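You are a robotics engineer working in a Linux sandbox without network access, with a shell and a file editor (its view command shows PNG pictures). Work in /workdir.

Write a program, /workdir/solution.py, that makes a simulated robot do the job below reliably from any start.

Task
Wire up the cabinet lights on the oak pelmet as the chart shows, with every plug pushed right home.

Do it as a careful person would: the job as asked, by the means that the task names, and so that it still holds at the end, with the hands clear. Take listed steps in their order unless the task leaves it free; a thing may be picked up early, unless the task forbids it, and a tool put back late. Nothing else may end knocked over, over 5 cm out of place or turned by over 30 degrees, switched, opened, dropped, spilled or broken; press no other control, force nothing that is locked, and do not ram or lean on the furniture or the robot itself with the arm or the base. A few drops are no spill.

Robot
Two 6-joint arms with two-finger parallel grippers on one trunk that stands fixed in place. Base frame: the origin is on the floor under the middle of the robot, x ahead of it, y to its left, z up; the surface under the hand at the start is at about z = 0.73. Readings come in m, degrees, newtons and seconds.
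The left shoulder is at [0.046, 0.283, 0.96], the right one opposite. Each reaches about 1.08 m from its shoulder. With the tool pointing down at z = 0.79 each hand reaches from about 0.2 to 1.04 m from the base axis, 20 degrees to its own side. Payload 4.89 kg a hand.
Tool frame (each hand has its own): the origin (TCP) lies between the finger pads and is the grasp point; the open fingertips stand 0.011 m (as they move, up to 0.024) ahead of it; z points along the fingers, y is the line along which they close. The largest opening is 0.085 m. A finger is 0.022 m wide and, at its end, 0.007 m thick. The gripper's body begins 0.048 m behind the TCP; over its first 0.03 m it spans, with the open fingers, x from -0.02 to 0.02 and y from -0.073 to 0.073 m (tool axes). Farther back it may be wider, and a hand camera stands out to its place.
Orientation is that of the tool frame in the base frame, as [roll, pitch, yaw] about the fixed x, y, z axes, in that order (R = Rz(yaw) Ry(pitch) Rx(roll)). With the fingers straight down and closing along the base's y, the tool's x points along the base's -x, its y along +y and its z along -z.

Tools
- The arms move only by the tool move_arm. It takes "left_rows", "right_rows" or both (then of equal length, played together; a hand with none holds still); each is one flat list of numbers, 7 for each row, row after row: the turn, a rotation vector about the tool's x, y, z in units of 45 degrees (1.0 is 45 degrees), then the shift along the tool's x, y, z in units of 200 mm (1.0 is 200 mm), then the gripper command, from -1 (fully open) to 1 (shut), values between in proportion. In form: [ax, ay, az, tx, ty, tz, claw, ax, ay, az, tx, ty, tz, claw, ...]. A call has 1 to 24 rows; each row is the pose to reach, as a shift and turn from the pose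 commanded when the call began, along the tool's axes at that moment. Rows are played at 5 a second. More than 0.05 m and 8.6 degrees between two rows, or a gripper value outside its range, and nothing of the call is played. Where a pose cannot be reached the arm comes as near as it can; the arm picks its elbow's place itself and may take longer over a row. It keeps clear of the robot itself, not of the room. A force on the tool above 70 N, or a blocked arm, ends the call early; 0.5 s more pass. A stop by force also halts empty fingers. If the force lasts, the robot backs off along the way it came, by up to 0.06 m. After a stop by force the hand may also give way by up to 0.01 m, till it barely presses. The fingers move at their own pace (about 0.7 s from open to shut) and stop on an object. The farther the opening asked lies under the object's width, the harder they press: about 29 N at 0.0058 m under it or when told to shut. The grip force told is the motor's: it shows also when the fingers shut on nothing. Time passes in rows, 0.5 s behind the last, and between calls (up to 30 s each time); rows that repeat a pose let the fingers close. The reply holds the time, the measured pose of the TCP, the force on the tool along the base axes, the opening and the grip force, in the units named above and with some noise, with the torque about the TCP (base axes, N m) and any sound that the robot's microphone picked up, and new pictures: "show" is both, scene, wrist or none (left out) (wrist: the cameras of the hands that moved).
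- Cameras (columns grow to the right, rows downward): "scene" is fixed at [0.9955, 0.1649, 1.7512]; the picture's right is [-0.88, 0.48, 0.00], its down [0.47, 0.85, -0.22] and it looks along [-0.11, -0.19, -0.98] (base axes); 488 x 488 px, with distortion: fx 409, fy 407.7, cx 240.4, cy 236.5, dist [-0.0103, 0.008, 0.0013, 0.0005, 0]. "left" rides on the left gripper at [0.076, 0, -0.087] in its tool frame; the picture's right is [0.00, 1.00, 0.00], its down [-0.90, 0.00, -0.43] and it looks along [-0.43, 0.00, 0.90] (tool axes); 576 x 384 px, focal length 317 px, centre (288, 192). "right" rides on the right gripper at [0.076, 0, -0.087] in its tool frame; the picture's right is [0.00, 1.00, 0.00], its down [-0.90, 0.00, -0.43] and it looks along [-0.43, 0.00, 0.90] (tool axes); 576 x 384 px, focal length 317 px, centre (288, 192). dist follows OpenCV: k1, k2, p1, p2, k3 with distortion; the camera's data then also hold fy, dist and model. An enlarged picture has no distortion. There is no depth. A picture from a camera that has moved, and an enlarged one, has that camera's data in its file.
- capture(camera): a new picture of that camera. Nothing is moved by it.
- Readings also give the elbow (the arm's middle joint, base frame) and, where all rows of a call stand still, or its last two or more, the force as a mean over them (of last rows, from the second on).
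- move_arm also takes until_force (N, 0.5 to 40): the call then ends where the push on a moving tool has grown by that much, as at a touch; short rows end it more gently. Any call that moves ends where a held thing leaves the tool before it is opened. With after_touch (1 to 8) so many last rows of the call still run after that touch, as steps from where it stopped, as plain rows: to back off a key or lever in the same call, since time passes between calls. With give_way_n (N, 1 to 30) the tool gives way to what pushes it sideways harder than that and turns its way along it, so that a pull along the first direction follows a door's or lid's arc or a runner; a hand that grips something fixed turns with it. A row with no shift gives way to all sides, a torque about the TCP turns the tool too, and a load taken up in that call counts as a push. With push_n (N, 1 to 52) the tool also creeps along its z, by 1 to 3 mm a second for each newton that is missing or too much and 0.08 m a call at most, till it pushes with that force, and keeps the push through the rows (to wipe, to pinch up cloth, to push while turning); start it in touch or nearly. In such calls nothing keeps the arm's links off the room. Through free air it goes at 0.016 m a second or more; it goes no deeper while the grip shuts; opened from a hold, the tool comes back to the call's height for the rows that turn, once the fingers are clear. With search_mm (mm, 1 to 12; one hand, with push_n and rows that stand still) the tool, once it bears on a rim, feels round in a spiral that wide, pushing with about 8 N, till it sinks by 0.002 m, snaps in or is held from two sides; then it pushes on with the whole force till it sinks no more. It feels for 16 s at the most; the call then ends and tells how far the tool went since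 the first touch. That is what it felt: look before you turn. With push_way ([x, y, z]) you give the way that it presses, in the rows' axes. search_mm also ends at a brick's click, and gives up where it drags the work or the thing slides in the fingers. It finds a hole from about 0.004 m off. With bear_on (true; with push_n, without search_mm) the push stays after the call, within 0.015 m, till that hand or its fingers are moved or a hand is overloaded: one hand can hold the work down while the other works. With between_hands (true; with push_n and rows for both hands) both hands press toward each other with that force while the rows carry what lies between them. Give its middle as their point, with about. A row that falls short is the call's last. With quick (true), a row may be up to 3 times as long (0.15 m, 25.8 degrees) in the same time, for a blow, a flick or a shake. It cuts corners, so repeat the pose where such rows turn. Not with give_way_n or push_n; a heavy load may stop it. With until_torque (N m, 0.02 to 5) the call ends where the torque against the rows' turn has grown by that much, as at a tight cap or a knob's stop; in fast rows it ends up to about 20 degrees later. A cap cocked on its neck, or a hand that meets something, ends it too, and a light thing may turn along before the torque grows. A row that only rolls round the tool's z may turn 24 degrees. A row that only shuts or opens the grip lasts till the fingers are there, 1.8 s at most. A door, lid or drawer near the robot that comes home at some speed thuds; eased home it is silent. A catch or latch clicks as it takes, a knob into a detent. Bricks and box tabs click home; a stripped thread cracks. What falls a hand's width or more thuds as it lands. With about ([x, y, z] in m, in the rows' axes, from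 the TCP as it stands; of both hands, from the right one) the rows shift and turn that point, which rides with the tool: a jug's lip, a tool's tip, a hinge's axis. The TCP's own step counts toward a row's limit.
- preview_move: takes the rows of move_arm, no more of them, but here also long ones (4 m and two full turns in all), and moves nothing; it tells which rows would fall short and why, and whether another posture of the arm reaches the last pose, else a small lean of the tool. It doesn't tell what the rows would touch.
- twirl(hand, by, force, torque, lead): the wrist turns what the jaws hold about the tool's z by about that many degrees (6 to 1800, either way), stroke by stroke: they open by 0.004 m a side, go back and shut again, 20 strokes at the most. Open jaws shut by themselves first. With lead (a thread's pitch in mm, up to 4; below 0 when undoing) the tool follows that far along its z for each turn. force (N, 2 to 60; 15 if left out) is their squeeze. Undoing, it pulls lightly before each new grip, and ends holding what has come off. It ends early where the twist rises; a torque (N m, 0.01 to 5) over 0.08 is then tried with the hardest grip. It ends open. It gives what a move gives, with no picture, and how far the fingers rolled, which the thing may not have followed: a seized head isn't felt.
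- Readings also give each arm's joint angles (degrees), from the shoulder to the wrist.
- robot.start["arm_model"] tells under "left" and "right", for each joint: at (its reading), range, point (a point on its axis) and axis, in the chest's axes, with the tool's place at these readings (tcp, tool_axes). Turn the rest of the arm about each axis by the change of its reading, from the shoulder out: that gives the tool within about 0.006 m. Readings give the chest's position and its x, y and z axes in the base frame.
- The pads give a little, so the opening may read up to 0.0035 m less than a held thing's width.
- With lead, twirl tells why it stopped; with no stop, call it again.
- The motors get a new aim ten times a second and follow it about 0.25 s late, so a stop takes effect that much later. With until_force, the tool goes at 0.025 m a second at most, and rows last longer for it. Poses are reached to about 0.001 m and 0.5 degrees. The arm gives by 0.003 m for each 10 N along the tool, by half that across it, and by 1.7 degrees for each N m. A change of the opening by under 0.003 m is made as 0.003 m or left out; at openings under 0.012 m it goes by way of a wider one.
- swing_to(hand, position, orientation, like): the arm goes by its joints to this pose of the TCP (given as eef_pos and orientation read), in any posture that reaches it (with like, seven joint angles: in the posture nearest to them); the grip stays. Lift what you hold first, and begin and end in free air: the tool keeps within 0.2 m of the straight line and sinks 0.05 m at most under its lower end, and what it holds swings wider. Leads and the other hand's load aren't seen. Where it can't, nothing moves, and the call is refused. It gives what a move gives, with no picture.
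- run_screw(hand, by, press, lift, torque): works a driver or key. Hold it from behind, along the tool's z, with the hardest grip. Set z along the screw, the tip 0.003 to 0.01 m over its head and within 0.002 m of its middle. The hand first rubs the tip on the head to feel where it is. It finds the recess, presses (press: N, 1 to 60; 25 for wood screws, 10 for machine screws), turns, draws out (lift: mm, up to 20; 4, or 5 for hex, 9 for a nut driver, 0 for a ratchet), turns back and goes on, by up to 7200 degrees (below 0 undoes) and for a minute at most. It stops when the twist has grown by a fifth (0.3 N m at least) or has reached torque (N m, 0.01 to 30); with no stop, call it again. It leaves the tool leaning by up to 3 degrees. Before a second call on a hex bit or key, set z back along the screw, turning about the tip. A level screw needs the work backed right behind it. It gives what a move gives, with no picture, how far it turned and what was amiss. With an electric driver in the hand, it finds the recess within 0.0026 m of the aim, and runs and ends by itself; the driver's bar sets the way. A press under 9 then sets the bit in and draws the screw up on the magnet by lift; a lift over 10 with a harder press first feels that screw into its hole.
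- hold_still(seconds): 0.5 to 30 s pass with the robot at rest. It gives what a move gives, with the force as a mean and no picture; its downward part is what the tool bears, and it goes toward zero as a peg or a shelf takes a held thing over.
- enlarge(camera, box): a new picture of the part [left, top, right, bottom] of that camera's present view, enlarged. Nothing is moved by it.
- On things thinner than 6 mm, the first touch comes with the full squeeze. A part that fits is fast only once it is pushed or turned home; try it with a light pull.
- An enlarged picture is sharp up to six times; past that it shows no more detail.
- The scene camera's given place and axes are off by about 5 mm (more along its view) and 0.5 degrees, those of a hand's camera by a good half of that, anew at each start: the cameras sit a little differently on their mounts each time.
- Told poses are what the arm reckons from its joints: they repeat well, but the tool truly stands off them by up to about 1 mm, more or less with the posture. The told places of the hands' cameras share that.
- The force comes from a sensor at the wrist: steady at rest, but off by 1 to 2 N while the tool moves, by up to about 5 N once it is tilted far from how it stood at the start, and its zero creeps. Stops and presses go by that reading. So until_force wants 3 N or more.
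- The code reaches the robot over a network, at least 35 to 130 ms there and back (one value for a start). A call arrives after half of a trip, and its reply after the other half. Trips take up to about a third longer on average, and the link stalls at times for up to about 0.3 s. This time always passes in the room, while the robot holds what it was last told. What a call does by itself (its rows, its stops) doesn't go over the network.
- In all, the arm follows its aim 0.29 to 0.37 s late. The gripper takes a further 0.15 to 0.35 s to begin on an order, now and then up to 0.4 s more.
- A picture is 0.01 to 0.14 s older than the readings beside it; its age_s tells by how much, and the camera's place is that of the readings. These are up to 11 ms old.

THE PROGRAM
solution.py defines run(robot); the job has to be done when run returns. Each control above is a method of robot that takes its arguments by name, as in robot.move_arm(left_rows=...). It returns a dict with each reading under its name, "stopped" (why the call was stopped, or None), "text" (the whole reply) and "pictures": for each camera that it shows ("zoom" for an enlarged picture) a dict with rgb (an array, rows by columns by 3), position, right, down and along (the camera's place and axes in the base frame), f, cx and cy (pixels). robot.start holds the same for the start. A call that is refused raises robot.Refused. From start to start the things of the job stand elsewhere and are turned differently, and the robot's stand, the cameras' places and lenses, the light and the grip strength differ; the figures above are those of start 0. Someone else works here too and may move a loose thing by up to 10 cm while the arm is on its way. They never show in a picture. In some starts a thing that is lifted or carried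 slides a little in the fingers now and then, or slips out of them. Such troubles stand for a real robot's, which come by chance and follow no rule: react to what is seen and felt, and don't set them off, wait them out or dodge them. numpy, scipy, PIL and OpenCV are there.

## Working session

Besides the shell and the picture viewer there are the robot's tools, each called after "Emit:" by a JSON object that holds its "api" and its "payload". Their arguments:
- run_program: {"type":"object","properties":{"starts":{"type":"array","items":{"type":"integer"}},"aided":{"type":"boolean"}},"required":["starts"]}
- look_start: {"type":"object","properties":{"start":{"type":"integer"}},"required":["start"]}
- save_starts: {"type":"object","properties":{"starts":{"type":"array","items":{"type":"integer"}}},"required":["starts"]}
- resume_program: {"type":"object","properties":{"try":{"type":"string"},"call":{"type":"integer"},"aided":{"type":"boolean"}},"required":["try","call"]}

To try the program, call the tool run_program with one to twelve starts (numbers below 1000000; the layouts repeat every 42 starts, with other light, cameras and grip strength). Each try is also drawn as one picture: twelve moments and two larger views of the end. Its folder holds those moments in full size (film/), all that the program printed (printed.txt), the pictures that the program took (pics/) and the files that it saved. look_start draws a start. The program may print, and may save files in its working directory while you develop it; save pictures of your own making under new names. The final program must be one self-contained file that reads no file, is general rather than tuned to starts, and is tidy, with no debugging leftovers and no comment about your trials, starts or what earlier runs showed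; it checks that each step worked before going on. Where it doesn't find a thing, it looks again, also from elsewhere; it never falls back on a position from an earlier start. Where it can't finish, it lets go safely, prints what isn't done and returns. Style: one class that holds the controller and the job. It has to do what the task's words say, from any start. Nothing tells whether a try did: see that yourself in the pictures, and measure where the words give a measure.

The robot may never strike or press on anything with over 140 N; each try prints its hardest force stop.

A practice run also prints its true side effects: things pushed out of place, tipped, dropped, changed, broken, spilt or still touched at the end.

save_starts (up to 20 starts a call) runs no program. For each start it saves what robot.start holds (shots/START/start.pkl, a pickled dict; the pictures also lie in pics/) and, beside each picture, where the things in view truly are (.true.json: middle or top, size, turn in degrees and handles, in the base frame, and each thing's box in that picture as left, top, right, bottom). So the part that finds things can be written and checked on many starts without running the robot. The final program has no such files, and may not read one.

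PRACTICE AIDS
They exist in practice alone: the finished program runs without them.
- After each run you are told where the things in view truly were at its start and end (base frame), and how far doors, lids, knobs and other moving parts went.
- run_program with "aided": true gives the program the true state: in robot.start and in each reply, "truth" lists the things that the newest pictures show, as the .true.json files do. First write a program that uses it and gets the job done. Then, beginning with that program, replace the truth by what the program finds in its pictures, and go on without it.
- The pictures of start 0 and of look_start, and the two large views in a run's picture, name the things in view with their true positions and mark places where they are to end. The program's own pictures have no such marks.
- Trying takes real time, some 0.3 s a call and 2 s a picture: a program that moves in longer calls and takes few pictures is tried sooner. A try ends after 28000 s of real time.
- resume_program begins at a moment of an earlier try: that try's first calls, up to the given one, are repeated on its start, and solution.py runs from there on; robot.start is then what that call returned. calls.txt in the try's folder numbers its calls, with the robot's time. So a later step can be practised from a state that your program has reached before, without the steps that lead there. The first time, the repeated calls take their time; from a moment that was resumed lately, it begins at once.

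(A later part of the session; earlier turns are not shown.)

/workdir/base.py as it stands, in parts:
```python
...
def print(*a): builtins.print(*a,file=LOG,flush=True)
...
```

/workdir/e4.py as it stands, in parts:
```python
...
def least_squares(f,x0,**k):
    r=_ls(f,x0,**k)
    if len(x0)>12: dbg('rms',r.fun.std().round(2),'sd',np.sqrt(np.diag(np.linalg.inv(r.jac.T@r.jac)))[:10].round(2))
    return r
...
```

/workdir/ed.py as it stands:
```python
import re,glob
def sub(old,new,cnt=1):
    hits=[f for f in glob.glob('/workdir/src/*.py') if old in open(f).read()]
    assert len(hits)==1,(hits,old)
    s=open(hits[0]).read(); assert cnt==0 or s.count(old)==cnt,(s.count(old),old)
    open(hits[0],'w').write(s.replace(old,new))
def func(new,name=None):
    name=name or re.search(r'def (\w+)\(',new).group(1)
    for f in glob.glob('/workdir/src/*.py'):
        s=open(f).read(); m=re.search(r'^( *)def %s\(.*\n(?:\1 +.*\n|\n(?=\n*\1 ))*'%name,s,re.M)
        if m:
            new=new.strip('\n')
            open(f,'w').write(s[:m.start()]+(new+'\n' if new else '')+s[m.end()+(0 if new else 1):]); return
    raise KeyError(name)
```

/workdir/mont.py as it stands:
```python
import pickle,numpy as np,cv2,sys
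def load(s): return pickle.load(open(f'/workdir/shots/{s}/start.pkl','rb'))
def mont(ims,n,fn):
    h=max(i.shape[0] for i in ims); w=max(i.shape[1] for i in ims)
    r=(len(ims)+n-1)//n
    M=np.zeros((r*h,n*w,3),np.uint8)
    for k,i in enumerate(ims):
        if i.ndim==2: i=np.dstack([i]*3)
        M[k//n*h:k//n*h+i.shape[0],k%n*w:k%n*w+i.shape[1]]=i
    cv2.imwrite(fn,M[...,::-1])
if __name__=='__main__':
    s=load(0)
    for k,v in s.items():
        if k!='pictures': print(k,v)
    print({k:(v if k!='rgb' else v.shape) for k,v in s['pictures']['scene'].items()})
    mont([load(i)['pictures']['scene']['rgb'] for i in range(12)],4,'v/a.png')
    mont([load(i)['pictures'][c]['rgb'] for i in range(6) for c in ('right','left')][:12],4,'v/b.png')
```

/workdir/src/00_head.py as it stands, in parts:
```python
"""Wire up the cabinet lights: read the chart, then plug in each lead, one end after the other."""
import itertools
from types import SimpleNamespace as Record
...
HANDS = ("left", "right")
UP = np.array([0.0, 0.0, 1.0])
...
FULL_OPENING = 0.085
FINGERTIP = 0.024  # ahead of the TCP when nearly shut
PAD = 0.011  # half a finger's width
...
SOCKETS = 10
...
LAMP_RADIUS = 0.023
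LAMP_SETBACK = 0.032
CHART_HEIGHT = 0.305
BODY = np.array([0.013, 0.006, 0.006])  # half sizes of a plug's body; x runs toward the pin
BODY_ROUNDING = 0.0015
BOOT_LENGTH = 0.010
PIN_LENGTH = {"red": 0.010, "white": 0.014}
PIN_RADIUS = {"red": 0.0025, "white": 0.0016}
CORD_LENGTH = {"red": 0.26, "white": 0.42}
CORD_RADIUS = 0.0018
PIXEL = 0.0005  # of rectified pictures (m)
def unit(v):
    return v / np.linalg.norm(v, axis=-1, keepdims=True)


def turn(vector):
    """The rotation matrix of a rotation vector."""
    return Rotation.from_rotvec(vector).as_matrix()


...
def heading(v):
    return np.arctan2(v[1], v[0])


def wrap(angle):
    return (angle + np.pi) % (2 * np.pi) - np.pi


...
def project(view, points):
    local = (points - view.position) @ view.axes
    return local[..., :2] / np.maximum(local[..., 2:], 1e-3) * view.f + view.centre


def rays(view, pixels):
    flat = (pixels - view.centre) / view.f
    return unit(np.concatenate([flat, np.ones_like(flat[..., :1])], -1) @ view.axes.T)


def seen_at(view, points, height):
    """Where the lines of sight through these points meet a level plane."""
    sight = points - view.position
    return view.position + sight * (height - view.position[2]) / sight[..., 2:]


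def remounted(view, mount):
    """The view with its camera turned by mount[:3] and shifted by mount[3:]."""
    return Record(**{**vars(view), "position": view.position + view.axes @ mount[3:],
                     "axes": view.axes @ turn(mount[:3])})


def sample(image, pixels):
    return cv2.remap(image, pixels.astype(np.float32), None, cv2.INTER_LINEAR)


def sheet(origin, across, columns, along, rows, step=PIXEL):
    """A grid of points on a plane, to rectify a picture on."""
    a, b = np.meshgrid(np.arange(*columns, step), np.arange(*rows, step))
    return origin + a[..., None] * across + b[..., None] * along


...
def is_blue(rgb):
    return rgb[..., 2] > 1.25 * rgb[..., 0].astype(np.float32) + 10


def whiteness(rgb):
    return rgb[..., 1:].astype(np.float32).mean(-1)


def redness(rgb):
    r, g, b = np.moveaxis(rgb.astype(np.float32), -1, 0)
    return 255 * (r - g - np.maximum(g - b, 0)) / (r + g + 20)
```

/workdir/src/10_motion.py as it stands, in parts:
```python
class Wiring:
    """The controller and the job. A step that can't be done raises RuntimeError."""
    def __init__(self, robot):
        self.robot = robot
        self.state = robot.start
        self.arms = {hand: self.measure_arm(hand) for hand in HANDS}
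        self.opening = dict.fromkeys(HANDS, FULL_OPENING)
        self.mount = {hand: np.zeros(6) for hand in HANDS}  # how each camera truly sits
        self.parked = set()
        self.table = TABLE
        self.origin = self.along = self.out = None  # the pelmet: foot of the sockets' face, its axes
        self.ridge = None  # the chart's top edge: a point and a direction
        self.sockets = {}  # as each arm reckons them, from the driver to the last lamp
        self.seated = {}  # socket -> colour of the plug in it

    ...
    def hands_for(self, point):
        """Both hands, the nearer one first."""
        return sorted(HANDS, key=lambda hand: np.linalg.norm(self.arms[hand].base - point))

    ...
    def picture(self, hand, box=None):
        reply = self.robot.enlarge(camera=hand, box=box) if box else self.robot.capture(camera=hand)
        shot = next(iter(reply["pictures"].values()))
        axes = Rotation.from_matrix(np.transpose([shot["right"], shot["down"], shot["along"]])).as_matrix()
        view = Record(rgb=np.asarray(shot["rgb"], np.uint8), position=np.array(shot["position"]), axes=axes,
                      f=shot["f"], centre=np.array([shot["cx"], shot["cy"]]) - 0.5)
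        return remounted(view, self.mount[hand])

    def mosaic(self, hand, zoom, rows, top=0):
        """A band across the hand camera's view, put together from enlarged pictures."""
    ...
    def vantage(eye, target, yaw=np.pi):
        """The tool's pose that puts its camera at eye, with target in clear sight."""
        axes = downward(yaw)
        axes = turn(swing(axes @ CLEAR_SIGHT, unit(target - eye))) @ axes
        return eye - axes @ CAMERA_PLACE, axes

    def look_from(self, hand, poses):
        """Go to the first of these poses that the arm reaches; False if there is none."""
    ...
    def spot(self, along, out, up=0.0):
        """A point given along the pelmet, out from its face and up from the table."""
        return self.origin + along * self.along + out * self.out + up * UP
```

```bash
cd /workdir; for D in $(ls -d runs/*|tail -3); do echo $D; grep -v '^ ' $D/out.txt; grep '^ ' $D/out.txt | awk '{printf $1" "}'; done; python3 -c "
from mont import *
ims=[]
for s in (4,36,6):
    P,_=pickle.load(open(f'runs/008_start{s}/log.pkl','rb'))
    ims+=[cv2.resize(v.rgb,(576,384),interpolation=cv2.INTER_AREA) for t,h,v in P[1:]]
mont(ims,3,'v/a.png')"
```

```text
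runs/008_start36
[0.7357 0.0257 0.73  ] [-0.0128 -0.9999  0.    ] 11.1
rms 0.83 sd [3.05 2.77 1.14 0.64 0.76 0.38 0.16 2.09 0.25 2.2 ]
18 [-0.1644 -2.1549 -0.2169  0.636   0.883  12.2435] 7 [ 735.   260.2  759.7  734.6 -102.8  760.3]
rms 0.7 sd [2.06 2.66 1.26 0.67 0.54 0.43 0.15 1.47 0.29 1.29]
20 [-3.0773 -1.8023 -0.5232  3.7023  1.3764  1.1123] 8 [ 735.1  152.5  759.4  734.2 -261.   760.1]
rms 0.85 sd [1.39 1.45 0.7  0.36 0.39 0.26 0.1  1.13 0.19 1.09]
39 [ 0.3009 -0.8068  0.4987  0.2512  1.3208 11.8955] 8 [ 734.3  259.9  760.6  734.6 -181.7  760.3]
rms 0.67 sd [1.09 1.07 0.72 0.3  0.31 0.25 0.12 0.96 0.18 0.87]
44 [-1.5948  1.0412  0.0661  3.0384  1.5539  1.4495] 8 [ 734.9  152.2  759.5  734.6 -261.   759.7]
Traceback (most recent call last):
RuntimeError: the sockets were not found

3 4 3 5 3 2 3 4 4 2 3 2 3 4 5 3 4 2 3 5 3 6 4 3 File w.find_sockets(); ~~~~~~~~~~~~~~^^ File raise runs/008_start4
[ 0.6638 -0.0773  0.73  ] [-0.0063  1.      0.    ] 4.3
rms 0.61 sd [2.76 3.64 1.56 0.89 0.74 0.54 0.35 2.38 0.58 2.19]
18 [ 0.8447 -4.249   2.5968  1.0316  0.0845 -0.2363] 8 [ 664.4 -202.8  759.8  666.9  210.7  762.1]
rms 0.32 sd [1.86 2.22 0.9  0.54 0.57 0.42 0.12 1.78 0.28 1.59]
24 [ 1.3021  2.3606  2.5598 -1.0675  1.9661 -0.0678] 8 [ 665.  -310.2  760.4  665.1   52.6  760. ]
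[ 0.6653 -0.0773  0.7307] [0.0041 1.     0.    ] 59.3
3 5 2 2 3 3 5 4 3 3 4 5 runs/008_start6
[ 0.6091 -0.0331  0.73  ] [0.0065 1.     0.    ] 4.0
rms 0.3 sd [3.1  3.4  1.54 0.82 0.85 0.56 0.46 2.95 0.63 2.76]
14 [2.3736 3.0066 1.5274 2.4852 2.7448 0.3456] 8 [ 614.2 -151.5  760.1  615.9  261.   761.8]
rms 0.24 sd [2.83 3.01 1.23 0.71 0.74 0.58 0.4  2.9  0.56 2.85]
16 [-0.1395 -3.4328 -2.6325 -0.2902  2.3705  3.7787] 8 [ 614.8 -260.2  759.5  614.6  103.1  759.3]
[ 0.6149 -0.0332  0.7302] [0.0025 1.     0.    ] 61.5
3 5 3 0 3 0 0 4 0 3 4 5 
```

View /workdir/v/a.png

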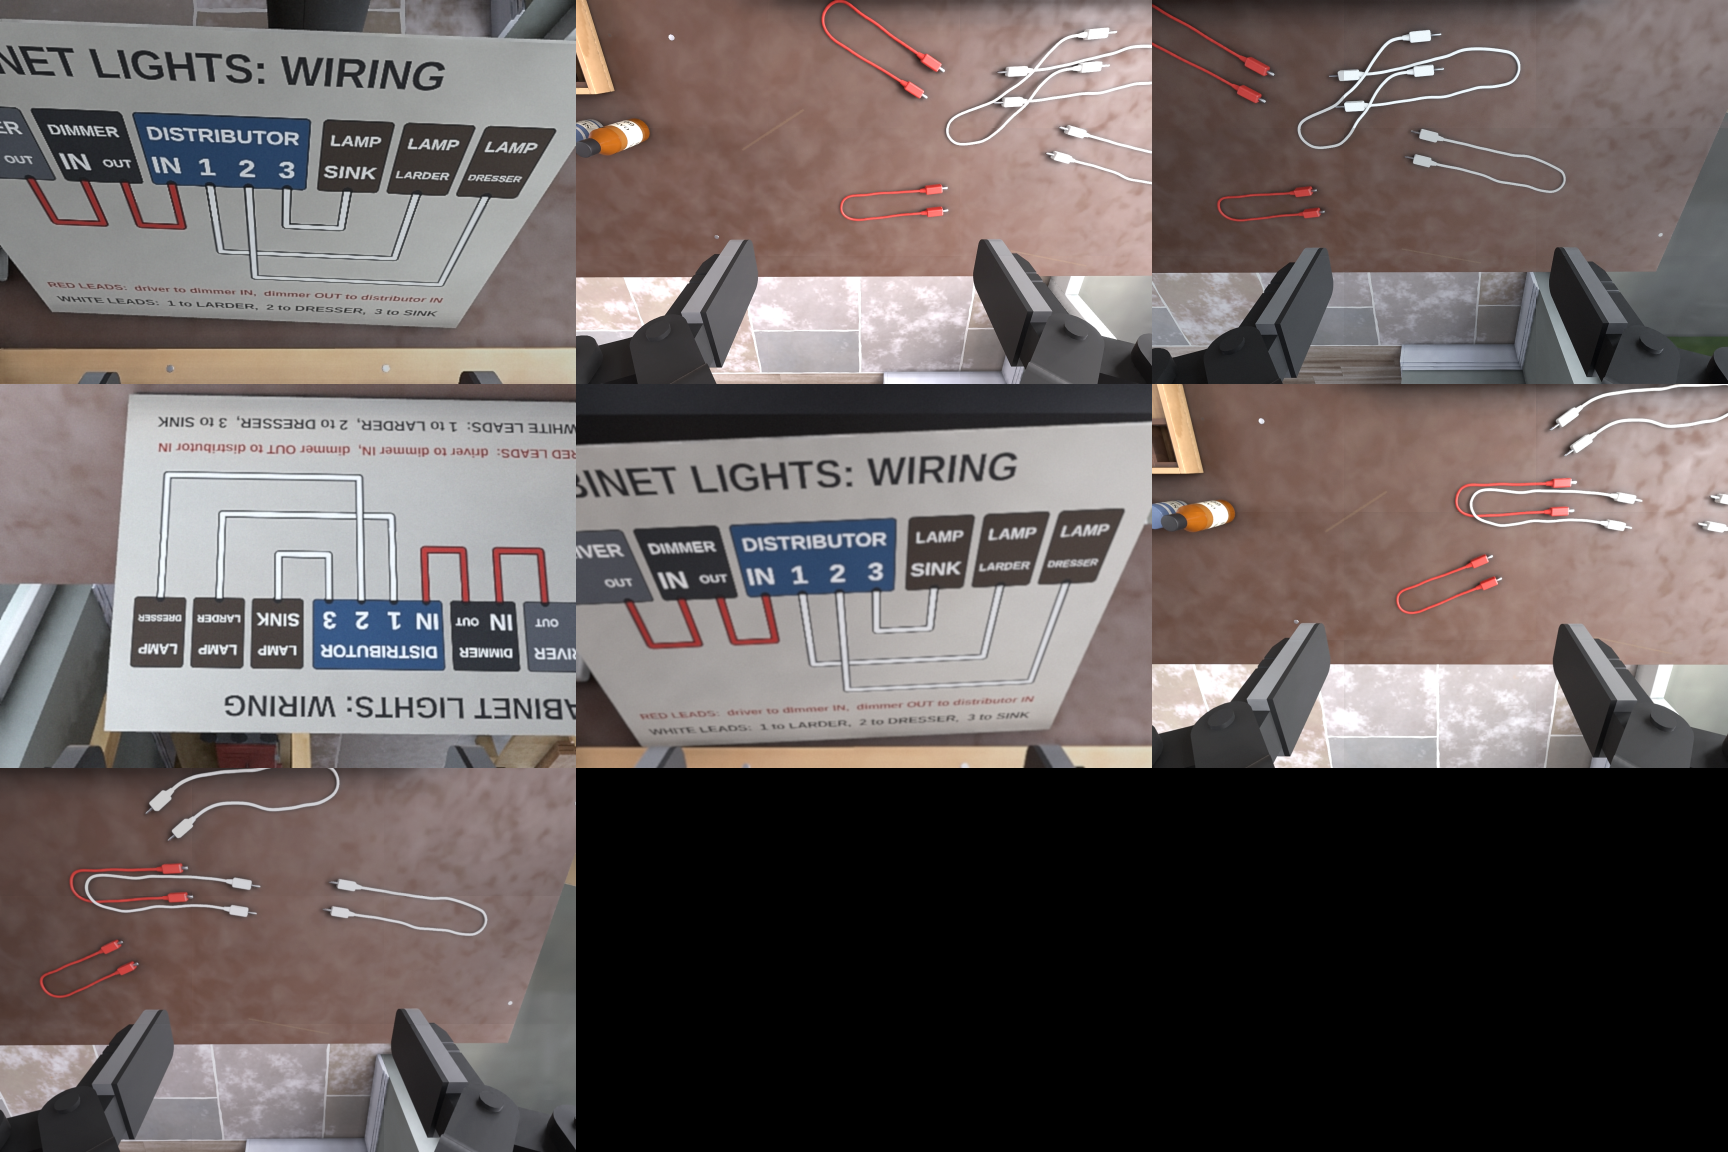

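```bash
cd /workdir; cat > src/05_shapes.py <<'E'
def box_corners(xs, ys, zs):
    return np.array(list(itertools.product(xs, ys, zs)))


def plug_parts(colour):
    """Points whose convex hulls are a plug's body, boot and pin, and the start of its cord."""
    angle = np.linspace(0, 2 * np.pi, 24, endpoint=False)

    def lathe(*profile):
        return np.vstack([np.c_[np.full(24, x), r * np.cos(angle), r * np.sin(angle)] for x, r in profile])

    ball = BODY_ROUNDING * lathe(*zip(np.cos(angle[:13]), np.sin(angle[:13])))
    corners = box_corners(*np.outer(BODY - BODY_ROUNDING, [-1, 1]))
    tail, tip, radius = -BODY[0] - BOOT_LENGTH, BODY[0] + PIN_LENGTH[colour], PIN_RADIUS[colour]
    return {"body": np.vstack([corner + ball[(ball * corner > -1e-12).all(1)] for corner in corners]),
            "boot": lathe((-BODY[0], 0.0037), (tail, 0.0023)),
            "pin": lathe((BODY[0], radius), (tip - 0.002, radius), (tip, radius - 0.0008)),
            "cord": lathe((tail, 0.0023), (tail - 0.004, 0.0023))}


def placed(points, pose):
    return pose[0] + points @ pose[1].T


def compose(outer, inner):
    return placed(inner[0], outer), outer[1] @ inner[1]


def inverse(pose):
    return -pose[0] @ pose[1], pose[1].T


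def hull(pixels):
    return cv2.convexHull(pixels.astype(np.float32), returnPoints=False).ravel()


def outside_by(pixels, cloud):
    """How far these pixels lie outside the convex hull of a cloud of pixels."""
    corners = cloud[hull(cloud)]
    normals = unit((np.roll(corners, -1, 0) - corners) @ [[0, -1], [1, 0]] + 1e-12)
    return (pixels @ normals.T - (corners * normals).sum(1)).max(1)


def outline(view, points, pose, spacing=0.0005):
    """Evenly spaced points of a convex part that lie on its outline, and the outward normals there."""
    pixels = project(view, placed(points, pose))
    order = hull(pixels)
    order = np.r_[order, order[0]]
    run = np.r_[0, np.cumsum(np.linalg.norm(np.diff(pixels[order], axis=0), axis=1))]
    at = np.arange(0, run[-1], spacing * view.f / np.linalg.norm(pose[0] - view.position))
    rim = np.transpose([np.interp(at, run, column) for column in points[order].T])
    sides = np.diff(pixels[order], axis=0)[np.searchsorted(run, at, "right") - 1]
    return rim, unit(sides @ [[0, -1], [1, 0]])


def plug_edges(view, colour, pose, reach, names):
    """For points on the plug's outline: the nearest strong edge in the picture, and its weight."""
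    parts = plug_parts(colour)
    scale = view.f / np.linalg.norm(pose[0] - view.position)
    offsets = np.linspace(-1.5 * reach, 1.5 * reach, 61)
    step = offsets[1] - offsets[0]
    found = []
    for name in names:
        rim, normals = outline(view, parts[name], pose)
        pixels = project(view, placed(rim, pose))
        keep = ((pixels > 4) & (pixels < np.array(view.rgb.shape[1::-1]) - 5)).all(1)
        for other in set(parts) - {name}:
            keep &= outside_by(pixels, project(view, placed(parts[other], pose))) > 0.0007 * scale
        behind = placed(rim, compose(inverse(view.tool), pose))[:, 0] < PAD + 0.001
        for side in (-1, 1):
            finger = box_corners((-PAD, PAD), side * (view.opening / 2 + np.array([-0.001, 0.03])), (-0.02, FINGERTIP))
            keep &= ~behind | (outside_by(pixels, project(view, placed(finger, view.tool))) > 0.0008 * scale)
        if not keep.any():
            continue
        rim, normals, pixels = rim[keep], normals[keep], pixels[keep]
        rgb = sample(view.rgb.astype(np.float32), pixels[:, None] + normals[:, None] * offsets[:, None] * scale)
        smooth = max(0.00012, 0.7 / scale) / step
        if name == "pin":
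            tone = np.stack([whiteness(rgb), 3 * redness(rgb)])
            slope = np.linalg.norm(ndimage.gaussian_filter1d(tone, smooth, order=1), axis=0)
        else:
            tone = redness(rgb) if colour == "red" else 24 * np.sqrt(whiteness(rgb))
            slope = -ndimage.gaussian_filter1d(tone, smooth, order=1)
        summit = slope * (slope == ndimage.maximum_filter1d(slope, 5))
        best = (summit * np.exp(-0.5 * (offsets / reach) ** 2)).argmax(1)
        weight = np.clip(slope[np.arange(len(best)), best] / step / 40000, 0, 1)
        found.append((rim, normals / scale, pixels + normals * offsets[best, None] * scale, weight))
    return [np.concatenate(column) for column in zip(*found)]


def fit_plug(views, colour, guess, freedom, names=("body", "boot", "pin"), reach=0.002):
    """Fit a plug's outline to pictures. freedom: how far it may shift (mm) and turn (degrees) on its
    own axes. Returns its pose, and the share of the outline that lies on clear edges."""
    units = np.multiply(freedom, [0.001] * 3 + [np.pi / 180] * 3)

    def pose(x):
        return compose(guess, ((x * units)[:3], turn((x * units)[3:])))

    def errors(x):
        return np.concatenate([((project(view, placed(rim, pose(x))) - edge) * normals).sum(1)
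                               for view, (rim, normals, edge, _) in edges])

    x = np.zeros(6)
    for near in (reach, 0.7 * reach, 0.001, 0.0007, 0.0007):
        edges = [(view, found) for view in views if (found := plug_edges(view, colour, pose(x), near, names))]
        if not edges:
            return guess, 0.0
        weight = np.concatenate([found[3] for _, found in edges])
        x = least_squares(lambda x: np.r_[weight * errors(x) / (0.25 * near), x], x, loss="cauchy").x
    return pose(x), np.mean((abs(errors(x)) < 0.0004) & (weight > 0.4))


def gripper_clearance(points, pose, opening):
    """The least distance from these points to the fingers, their linkage and the hand's camera."""
    x, y, z = ((points - pose[0]) @ pose[1]).T
    up = FINGERTIP - z
    thick = np.interp(up, [0.025, 0.035, 0.039, 0.09, 0.1], [PAD, 0.014, 0.02, 0.02, 0.045])
    wide = opening / 2 + np.interp(up, [0.012, 0.03, 0.045, 0.056, 0.09], [0.008, 0.018, 0.032, 0.037, 0.058])
    fingers = np.maximum.reduce([abs(x) - thick, abs(y) - wide, -up])
    camera = np.maximum.reduce([abs(x - 0.07) - 0.03, abs(y) - 0.03, 0.09 - up])
    return np.minimum(fingers, camera).min(initial=1.0)


E
cat >> src/20_pelmet.py <<'E'
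    def read_chart(self):
        """The leads that the chart shows, as (colour, socket, socket). Also notes where it stands."""
        hand = min(HANDS, key=lambda hand: hand in self.parked)
        side = np.sign((self.arms[hand].base - self.origin) @ self.along)
        views = []
        for along in (0.12, 0.0, -0.07, 0.06, 0.19):
            eyes = [self.spot(0.02 + side * along, out, 0.47) for out in (0.03, -0.02, -0.07, -0.12, 0.1)]
            if self.look_from(hand, [self.vantage(eye, self.spot(0.02, -0.24, 0.13)) for eye in eyes]):
                views.append(self.mosaic(hand, 2, 2))
                grid = self.locate_chart(*views[-2:]) if len(views) > 1 else None
                leads = grid is not None and self.drawn_leads(sample(views[-1].rgb, project(views[-1], grid)))
                if leads:
                    return leads
        raise RuntimeError("the chart could not be read")

    def locate_chart(self, *views):
        """Triangulate the chart's print. Returns a grid over the sheet, top row first."""
        sift = cv2.SIFT_create(2000)
        (marks_a, looks_a), (marks_b, looks_b) = (sift.detectAndCompute(view.rgb, None) for view in views)
        matches = cv2.BFMatcher(crossCheck=True).match(looks_a, looks_b)
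        a = rays(views[0], np.array([marks_a[m.queryIdx].pt for m in matches]))
        b = rays(views[1], np.array([marks_b[m.trainIdx].pt for m in matches]))
        base, across = views[1].position - views[0].position, np.cross(a, b)
        depth = (np.cross(base, b) * across).sum(1) / (across ** 2).sum(1)
        points = views[0].position + a * depth[:, None] - self.origin
        along, out, up = points @ self.along, points @ self.out, points[:, 2]
        good = (abs(unit(across) @ base) < 0.0015) & (abs(along) < 0.3) & (abs(out + 0.3) < 0.18) & (up > 0.01)
        terms = np.c_[np.ones(len(up)), along, up][good]
        if len(terms) < 20:
            return None
        plane = [-0.17, 0, -0.5]
        for loss in ("soft_l1", "cauchy"):
            fit = least_squares(lambda x: terms @ x - out[good], plane, loss=loss, f_scale=0.003)
            plane = fit.x
        if np.sum(abs(fit.fun) < 0.005) < 15:
            return None
        level = unit(self.along + plane[1] * self.out)
        slope = UP + plane[2] * self.out
        slope = unit(slope - level * (slope @ level))
        self.ridge = self.spot(0, plane[0]) + CHART_HEIGHT * slope, level
        return sheet(self.ridge[0], level, (-0.35, 0.35), -slope, (0, CHART_HEIGHT))

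    @staticmethod
    def drawn_leads(rgb):
        """Follow the lines that hang from the chart's row of units, which is in the pelmet's order."""
        boxes = np.flatnonzero(is_blue(rgb).sum(1) * PIXEL > 0.07)
        if len(boxes) == 0 or boxes[-1] > len(rgb) - 100:
            return None
        rgb = rgb[boxes[-1] + 20:]
        grey = cv2.GaussianBlur(rgb[..., 1], (0, 0), 1)
        ink = abs(grey / (cv2.medianBlur(grey, 81) + 1.0) - 1) > 0.1
        ink = cv2.morphologyEx(ink.astype(np.uint8), cv2.MORPH_CLOSE, np.ones((13, 13), np.uint8))
        depth = ink.cumprod(0).sum(0)
        labels, count = ndimage.label(ndimage.binary_closing(depth > 40, iterations=4))
        drops = [np.flatnonzero(labels == k + 1) for k in range(count)]
        drops = [(int(columns.mean()), int(np.median(depth[columns]))) for columns in drops if 5 < len(columns) < 25]
        lines = [(a, b) for (a, deep_a), (b, deep_b) in itertools.combinations(drops, 2)
                 if abs(deep_a - deep_b) < 12
                 and ink[np.linspace(deep_a, deep_b, b - a).astype(int) - 6, np.arange(a, b)].mean() > 0.9]
        ends = sorted(itertools.chain(*lines))
        if len(set(ends)) != SOCKETS or len(ends) != SOCKETS:
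            return None
        return [("red" if redness(rgb[:30, a]).mean() > 55 else "white", ends.index(a), ends.index(b))
                for a, b in lines]

E
cat > src/30_leads.py <<'E'
    # ---------------------------------------------------------------- seeing the leads

    def survey(self, colour, attempt=0):
        """Look down on the leads of one colour; each further attempt looks from elsewhere."""
        row = self.sockets["left"]
        ends = [k for lead in self.leads if lead[0] == colour for k in lead[1:]]
        along = (row[ends].mean(0) - self.origin) @ self.along + (0, 0.07, -0.07, 0.15, -0.15)[attempt % 5]
        eyes = [self.spot(along, out, up) for out, up in ((0.18, 0.56), (0.12, 0.53), (0.07, 0.5), (0.02, 0.46))]
        poses = [self.vantage(eye, eye + unit(self.spot(along, -0.02) - eye) + unit(self.spot(along, 0.38) - eye))
                 for eye in eyes]
        for hand in self.hands_for(self.spot(3 * along, 0)):
            if self.look_from(hand, poses):
                scene = self.top_view(self.mosaic(hand, 3, 2), hand, (along - 0.45, along + 0.45), (0, 0.42))
                scene.plugs = self.free_plugs(scene, colour)
                return scene
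        raise RuntimeError("no arm reaches a place to look from")

    def top_view(self, view, hand, alongs, outs):
        """A map of this part of the table, with what is red and what is white on it."""
        outs = max(outs[0], 0.003), max(outs[1], 0.06)
        grid = sheet(self.spot(0, 0, 2 * CORD_RADIUS), self.along, alongs, self.out, outs)
        pixels = project(view, grid)
        rgb = cv2.remap(view.rgb, pixels.astype(np.float32), None, cv2.INTER_LINEAR, borderMode=cv2.BORDER_REFLECT)
        seen = ((pixels > 0) & (pixels < view.rgb.shape[1::-1])).all(2)
        masks = {}
        for colour, tone, faintest in (("red", redness(rgb) + 40, 44), ("white", whiteness(rgb), 50)):
            tone = cv2.GaussianBlur(tone, (0, 0), 0.8)
            ground = cv2.medianBlur(np.clip(tone[::4, ::4], 0, 255).astype(np.uint8), 29)
            rise = tone - cv2.resize(ground, tone.shape[::-1])
            mask = (rise > 0.45 * np.maximum(cv2.dilate(rise, np.ones((11, 11))), faintest)) & seen
            _, labels, stats, _ = cv2.connectedComponentsWithStats(mask.astype(np.uint8))
            masks[colour] = mask & (stats[labels, cv2.CC_STAT_AREA] > 60)
        return Record(view=view, hand=hand, grid=grid, seen=seen, masks=masks)

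    def on_map(self, scene, points):
        """Column and row at which points show on the map."""
        corner = scene.grid[0, 0]
        return (seen_at(scene.view, points, corner[2]) - corner) @ np.transpose([self.along, self.out]) / PIXEL

    def off_map(self, scene, pixels):
        return scene.grid[0, 0] + PIXEL * np.asarray(pixels) @ [self.along, self.out]

    def paint(self, image, scene, points, value, corner=(0, 0)):
        pixels = self.on_map(scene, points) - corner
        cv2.fillConvexPoly(image, np.round(16 * pixels[hull(pixels)]).astype(np.int32), value, shift=4)

    def cover(self, scene, colour, pose, margin):
        """The part of the map that a plug covers, widened by so many pixels."""
        image = np.zeros(scene.seen.shape, np.uint8)
        for points in plug_parts(colour).values():
            self.paint(image, scene, placed(points, pose), 1)
        return cv2.dilate(image, np.ones((2 * margin + 1,) * 2)) > 0

    def home(self, hand, socket):
        """The pose of a plug that is right home in this socket."""
        return self.sockets[hand][socket] + BODY[0] * self.out, turn(heading(-self.out) * UP)

    def free_plugs(self, scene, colour):
        """The plugs of this colour that are in no socket, the clearest first."""
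        mask = scene.masks[colour].copy()
        for socket, seated in self.seated.items():
            mask &= ~self.cover(scene, seated, self.home(scene.hand, socket), 3)
        thickness = cv2.distanceTransform(np.pad(mask, 1).astype(np.uint8), cv2.DIST_L2, 5)[1:-1, 1:-1] * PIXEL
        thickness[cv2.dilate(thickness, np.ones((61, 61))) > 0.015] = 0
        plugs = []
        for _ in range(20):
            i, j = np.unravel_index(thickness.argmax(), thickness.shape)
            if thickness[i, j] < 0.0048:
                break
            plug = self.match_plug(scene, mask, colour, np.array([j, i]))
            cv2.circle(thickness, (int(j), int(i)), 16, 0, -1)
            if plug.score > 0.55:
                thickness[self.cover(scene, colour, plug.pose, 1)] = 0
                if all(np.linalg.norm(plug.pose[0] - other.pose[0]) > 0.01 for other in plugs):
                    plugs.append(plug)
        loose = sum(2 * (lead[0] == colour) for lead in self.leads) - list(self.seated.values()).count(colour)
        return sorted(plugs, key=lambda plug: -plug.score)[:loose]

    def match_plug(self, scene, mask, colour, pixel):
        """The plug lying flat whose silhouette fits best near this place on the map."""
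        size, play = 72, 22
        padded = np.pad(mask, size + play).astype(np.float32)
        patch = padded[pixel[1]:, pixel[0]:][:2 * (size + play) + 1, :2 * (size + play) + 1]
        position = seen_at(scene.view, self.off_map(scene, pixel), self.table + BODY[2])
        parts, best = plug_parts(colour), Record(score=-np.inf)
        for yaw in np.radians(np.arange(0, 360, 5)):
            pose = position, turn(yaw * UP)
            template = np.zeros((2 * size + 1,) * 2, np.float32)
            for name, weight in (("cord", 2), ("boot", 2), ("body", 1)):
                self.paint(template, scene, placed(parts[name], pose), weight, pixel - size)
            total = template.sum()
            template[(cv2.dilate(template, np.ones((9, 9))) > 0) & (template == 0)] = -1.2
            _, score, _, where = cv2.minMaxLoc(cv2.matchTemplate(patch, template / total, cv2.TM_CCORR))
            if score > best.score:
                shifted = seen_at(scene.view, self.off_map(scene, pixel + where - play), position[2])
                best = Record(score=score, pose=(shifted, pose[1]), colour=colour, socket=None, mate=None, cord=None)
        return best

    def trace_leads(self, scene, colour):
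        """Find each plug's cord and the plug at its other end. Returns all plugs, seated ones too."""
        plugs = scene.plugs + [Record(pose=self.home(scene.hand, socket), colour=colour, socket=socket, mate=None)
                               for socket, seated in self.seated.items() if seated == colour]
        mask = scene.masks[colour]
        inside = cv2.distanceTransform(mask.astype(np.uint8), cv2.DIST_L2, 5) * PIXEL
        toll = np.where(mask, 1.5 * np.clip(1 - inside / (0.9 * CORD_RADIUS), 0, 1), 5.0)
        others = scene.masks["white" if colour == "red" else "red"].astype(np.uint8)
        toll[~mask & ~scene.seen] = 1.5
        toll[~mask & (cv2.dilate(others, np.ones((5, 5))) > 0)] = 1.0
        for plug in plugs:
            toll[self.cover(scene, colour, plug.pose, 0)] = 0.6
        toll = np.pad(toll[1:-1, 1:-1], 1, constant_values=2.5)
        ways = [self.follow_cord(scene, toll, plug, plugs) for plug in plugs]

        def pairings(rest):
            if not rest:
                yield 0.0, {}
                return
            a = rest[0]
            for b in rest:
                own = ways[a][a].cost + 30 if b == a else ways[a][b].cost + ways[b][a].cost
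                for cost, mates in pairings([k for k in rest if k not in (a, b)]):
                    yield cost + min(own, 120 if b == a else np.inf), {a: b, b: a, **mates}

        ranked = sorted(pairings(list(range(len(plugs)))), key=lambda pairing: pairing[0])
        least, mates = ranked[0]
        for a, plug in enumerate(plugs):
            plug.mate = plugs[mates[a]] if mates[a] != a else None
            plug.cord, plug.strain = ways[a][mates[a]].path, ways[a][mates[a]].cost
            plug.certainty = min((cost - least for cost, other in ranked if other[a] != mates[a]), default=np.inf)
        return plugs

    def follow_cord(self, scene, toll, start, plugs):
        """Beam search for smooth ways of a cord's length: the best to each other plug's tail and,
        in the start's own place, the best with an open end."""
        stride = 0.003
        bends = np.radians([0, -3, 3, -7, 7, -12, 12, -18, 18, -26, 26])
        ends = np.array([self.on_map(scene, placed(np.outer([-BODY[0] - BOOT_LENGTH, 0], [1, 0, 0]), plug.pose))
                         for plug in plugs]) @ [1, 1j]
        tails, inward = ends[:, 0], np.angle(ends[:, 1] - ends[:, 0])
        own = [plug is start for plug in plugs].index(True)
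        place, angle, cost = tails[[own]], inward[[own]] + np.pi, np.zeros(1)
        side, veer = (grid.ravel() for grid in np.meshgrid(np.arange(-6, 7, 2), np.radians([-15, 0, 15])))
        place, angle, cost = place + 1j * side * np.exp(1j * angle), angle + veer, (side / 5) ** 2
        history, best = [], [(np.inf, 0, 0)] * len(plugs)
        for count in range(int(1.12 * CORD_LENGTH[start.colour] / stride)):
            parent = np.repeat(np.arange(len(cost)), len(bends))
            angle = (angle[:, None] + bends).ravel()
            place = place[parent] + stride / PIXEL * np.exp(1j * angle)
            cost = (cost[:, None] + (bends / np.radians(14)) ** 2).ravel()
            cost += ndimage.map_coordinates(toll, [place.imag, place.real], order=1, mode="nearest")
            order = np.argsort(cost)
            cell = np.round(place.real / 2) * 1e6 + np.round(place.imag / 2) * 100 + np.round(wrap(angle) * 8)
            keep = order[np.sort(np.unique(cell[order], return_index=True)[1])[:1500]]
            place, angle, cost = place[keep], angle[keep], cost[keep]
            history.append((place, parent[keep]))
            misfit = (((count + 1) * stride - CORD_LENGTH[start.colour]) / 0.007) ** 2
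            for k in range(len(plugs) if misfit < 100 else 0):
                arrival = 0 if k == own else abs(place - tails[k]) ** 2 / 16 + (wrap(angle - inward[k]) / 0.3) ** 2
                total = cost + arrival + misfit
                best[k] = min(best[k], (total.min(), count, total.argmin()))
        ways = []
        for total, count, index in best:
            path = []
            for places, parents in history[count::-1]:
                path.append([places[index].real, places[index].imag])
                index = parents[index]
            ways.append(Record(cost=total, path=self.off_map(scene, path[::-1])))
        return ways

E
python3 - <<'E'
from ed import *
sub('''f=shot["f"], centre=np.array([shot["cx"], shot["cy"]]) - 0.5)''','''f=shot["f"], centre=np.array([shot["cx"], shot["cy"]]) - 0.5,
                      tool=self.pose(hand), opening=self.state[hand + "_opening"])''')
sub("        self.seated = {}","        self.leads = []  # as the chart shows them\n        self.seated = {}")
sub("LAMP_SETBACK = 0.032","LAMP_SETBACK = 0.034")
E
cat > off.py <<'E'
import glob,pickle,time,sys
exec(''.join(open(f).read() for f in sorted(glob.glob('/workdir/src/*.py'))))
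from mont import mont
np.set_printoptions(suppress=True, linewidth=200, precision=4, legacy='1.25')
def mk(d):
    w=Wiring.__new__(Wiring); w.__dict__.update(d); return w
E
cat > a7.py <<'E'
from off import *
ims=[]
for s in (4,6):
    P,d=pickle.load(open(f'runs/008_start{s}/log.pkl','rb')); w=mk(d)
    g=w.locate_chart(P[0][2],P[1][2]); print(w.ridge); w.leads=w.drawn_leads(sample(P[1][2].rgb,project(P[1][2],g))); print(w.leads)
    for (t,h,v),c,a in zip(P[2:],('red','white'),(-.2,.14)):
        t=time.time(); sc=w.top_view(v,h,(a-.45,a+.45),(0,.42)); t1=time.time(); sc.plugs=w.free_plugs(sc,c); t2=time.time(); pl=w.trace_leads(sc,c); print(t1-t,t2-t1,time.time()-t2)
        im=np.dstack([sc.masks['red']*200+sc.masks['white']*55,sc.masks['white']*255,sc.masks['white']*255]).astype(np.uint8)
        for p in pl:
            print(p.pose[0],round(np.degrees(heading(p.pose[1][:,0]))),round(p.score,2),p.mate and p.mate.pose[0][:2],len(p.cord)*3,round(p.strain,1),round(p.certainty,1))
            cv2.polylines(im,[w.on_map(sc,p.cord).round().astype(np.int32)],False,(0,0,255),1)
        ims.append(cv2.resize(im,None,fx=.45,fy=.45,interpolation=cv2.INTER_AREA))
mont(ims,2,'v/a.png')
E
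python3 a7.py
```

```text
(array([ 0.3774, -0.0699,  0.9944]), array([0.0451, 0.999 , 0.    ]))
[('red', 0, 1), ('red', 2, 3), ('white', 4, 8), ('white', 5, 9), ('white', 6, 7)]
0.37816333770751953 0.6440706253051758 1.5812981128692627
[ 0.9777 -0.1592  0.7367] 95 0.89 [ 0.9359 -0.164 ] 291 31.9 16.7
[ 0.9359 -0.164   0.7367] 95 0.88 [ 0.9777 -0.1592] 291 31.1 16.7
[ 0.7786 -0.2062  0.7367] 60 0.87 [ 0.7428 -0.1846] 288 30.7 18.1
[ 0.7428 -0.1846  0.7367] 60 0.86 [ 0.7786 -0.2062] 291 31.3 18.1
0.3683321475982666 1.4165081977844238 3.6259727478027344
[0.8812 0.0324 0.7367] -105 0.94 [0.8405 0.0436] 441 23.5 38.6
[0.8405 0.0436 0.7367] -105 0.94 [0.8812 0.0324] 441 23.6 38.6
[0.7072 0.0356 0.7367] 95 0.92 [0.749  0.0394] 438 26.8 41.7
[0.749  0.0394 0.7367] 95 0.89 [0.7072 0.0356] 438 26.4 41.7
[ 0.7963 -0.0612  0.7367] -85 0.85 [ 0.7545 -0.0635] 444 30.2 30.1
[ 0.7545 -0.0635  0.7367] -85 0.84 [ 0.7963 -0.0612] 444 30.0 30.1
(array([ 0.3467, -0.0404,  0.9945]), array([-0.0497,  0.9988,  0.    ]))
[('red', 0, 1), ('red', 2, 3), ('white', 4, 8), ('white', 5, 9), ('white', 6, 7)]
0.36960697174072266 0.6742408275604248 1.532616376876831
[ 0.9057 -0.1563  0.7362] 115 0.87 [ 0.8673 -0.1731] 288 26.9 24.2
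[ 0.8673 -0.1731  0.7362] 115 0.87 [ 0.9057 -0.1563] 288 26.0 24.2
[ 0.7452 -0.0574  0.7362] 95 0.84 [ 0.787 -0.055] 291 34.0 15.9
[ 0.787  -0.055   0.7362] 95 0.84 [ 0.7452 -0.0574] 291 34.2 15.9
0.3592820167541504 1.9392673969268799 3.6606743335723877
[0.7666 0.0443 0.7362] 80 0.93 [0.8079 0.0367] 441 21.7 39.7
[0.8108 0.1924 0.7362] -100 0.92 [0.7695 0.2005] 438 20.4 43.1
[0.8079 0.0367 0.7362] 80 0.92 [0.7666 0.0443] 438 21.1 39.7
[0.7695 0.2005 0.7362] -100 0.92 [0.8108 0.1924] 438 21.3 43.1
[ 0.6569 -0.0584  0.7362] -55 0.91 [ 0.6908 -0.0331] 444 76.0 32.6
[ 0.6908 -0.0331  0.7362] -55 0.91 [ 0.6569 -0.0584] 444 75.4 32.6
```

View /workdir/v/a.png

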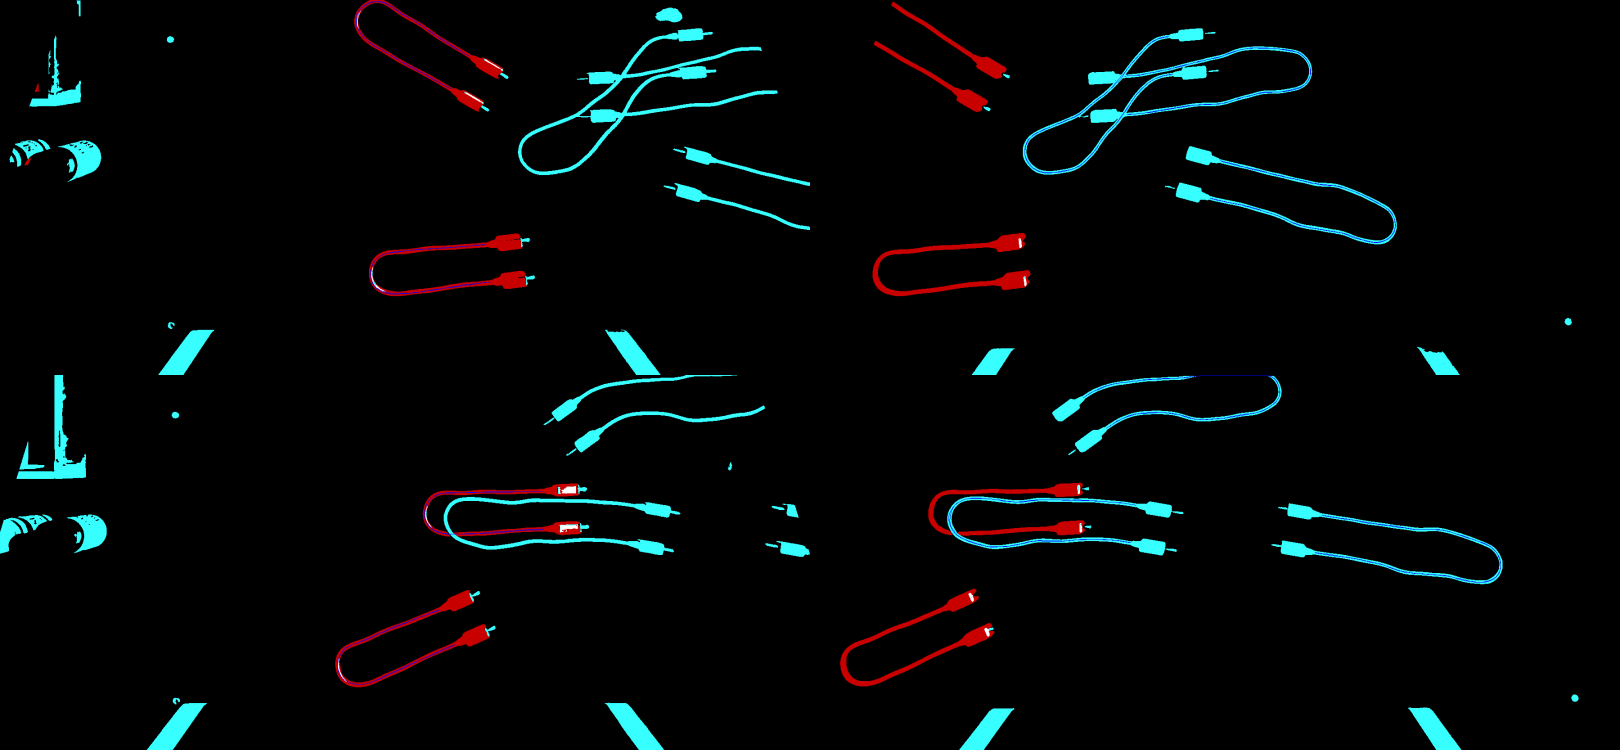

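```bash
cd /workdir; python3 - <<'E'
from ed import *
sub('{"red": 0.26, "white": 0.42}','{"red": 0.29, "white": 0.44}')
sub('''        masks = {}
''','''        for finger in finger_boxes(view.opening):
            seen &= outside_by(pixels.reshape(-1, 2), project(view, placed(finger, view.tool))).reshape(seen.shape) > 0
        masks = {}
''')
sub("np.ones((11, 11))), faintest)) & seen\n","np.ones((11, 11))), faintest)) & seen\n            mask &= ~masks.get(\"red\", ~seen)\n")
sub('''        for side in (-1, 1):
            finger = box_corners((-PAD, PAD), side * (view.opening / 2 + np.array([-0.001, 0.03])), (-0.02, FINGERTIP))
''','''        for finger in finger_boxes(view.opening):
''')
sub('''def plug_parts(colour):''','''def finger_boxes(opening):
    """The corners of two boxes round the fingers, in the tool's frame."""
    tip = np.interp(opening, [0.03, FULL_OPENING], [FINGERTIP, 0.013])
    return [box_corners((-PAD, PAD), side * (opening / 2 + np.array([-0.001, 0.02])), (-0.02, tip)) for side in (-1, 1)]


@functools.cache
def plug_parts(colour):''')
sub("import itertools","import functools\nimport itertools")
E
cat >> off.py <<'E'
def draw_fit(v,c,pose):
    im=v.rgb.copy()
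    f=plug_edges(v,c,pose,.0007,("body","boot","pin"))
    if f:
      for q,e,w in zip(project(v,placed(f[0],pose)),f[2],f[3]):
        cv2.circle(im,tuple(np.round(q).astype(int)),1,(0,255,0),-1)
        if w>.4: cv2.circle(im,tuple(np.round(e).astype(int)),0,(0,0,255),-1)
    return im
def pstr(p): return f"{(p[0]*1e3).round(1)} {Rotation.from_matrix(p[1]).as_euler('xyz',degrees=True).round(1)}"
E
cat > a8.py <<'E'
from off import *
L=pickle.load(open('runs/006_start3/log.pkl','rb'))
m=np.array([0.77,-5.49,0.71,-2.09,1.75,-0.86])*1e-3
ims=[]
for k,p in enumerate([p for p in L if p['tag'] in('pre','held','held2')]):
    A=Rotation.from_matrix(np.array([p['right'],p['down'],p['along']]).T).as_matrix()
    tool=np.array(p['st']['right_eef_pos']),Rotation.from_euler('xyz',p['st']['right_orientation'],degrees=True).as_matrix()
    v=remounted(Record(rgb=p['rgb'],position=p['position'],axes=A,f=p['f'],centre=np.array([p['cx'],p['cy']])-.5,tool=tool,opening=p['st']['right_opening']),m)
    c='red' if k<3 else 'white'
    for dz in (0,.002):
        g=compose(tool,(np.array([.004,0,.019+dz]),np.diag([1.,-1,-1])))
        t=time.time(); f,q=fit_plug([v],c,g,[3,3,3,5,5,5] if p['tag']=='pre' else [3,.5,3,1,5,1])
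        print(p['tag'],pstr(compose(inverse(tool),f)),round(q,2),round(time.time()-t,2))
    ims.append(draw_fit(v,c,f)[:,200:440])
mont(ims,9,'v/a.png')
E
python3 a8.py
```

```text
pre [ 5.7  0.3 14.6] [179.6   4.8   0.7] 0.99 0.06
pre [ 5.7  0.3 14.6] [179.7   5.1   0.7] 0.98 0.06
held [ 6.2 -0.3 14.1] [179.2 -22.6  -0.3] 0.89 0.07
held [ 6.3 -0.4 14. ] [179.1 -23.1   0.6] 0.9 0.07
held2 [7.8 0.4 8.8] [179.9 -28.8  -2.8] 0.74 0.08
held2 [ 7.6  0.2 14.2] [180.  -10.7  -0.9] 0.62 0.06
pre [ 5.  -0.8 15.9] [180.    2.6  -0.8] 0.99 0.05
pre [ 5.  -0.8 15.9] [180.    2.6  -0.8] 0.99 0.07
held [ 4.7 -0.1 16.1] [-179.9    1.8    0. ] 0.96 0.05
held [ 5.6 -0.1 14.4] [179.7 -14.    0.2] 0.95 0.05
held2 [ 5.1  0.  15.7] [-179.9    1.4   -0.4] 0.89 0.05
held2 [ 5.2  0.  15.2] [-179.8   -3.7   -0.3] 0.86 0.05
pre [ 5.7  0.2 15.4] [-179.9    2.6    0.2] 1.0 0.06
pre [ 5.7  0.2 15.4] [-179.9    2.7    0.2] 1.0 0.05
held [ 6.   0.2 14.5] [-179.8   -4.    -0.8] 0.98 0.04
held [ 6.3  0.1 14. ] [179.9 -11.4  -0.5] 0.99 0.05
held2 [ 5.9 -0.  15.1] [-180.    -2.1   -0.3] 0.9 0.04
held2 [ 5.9  0.  15. ] [-180.    -2.5   -0.4] 0.91 0.05
```

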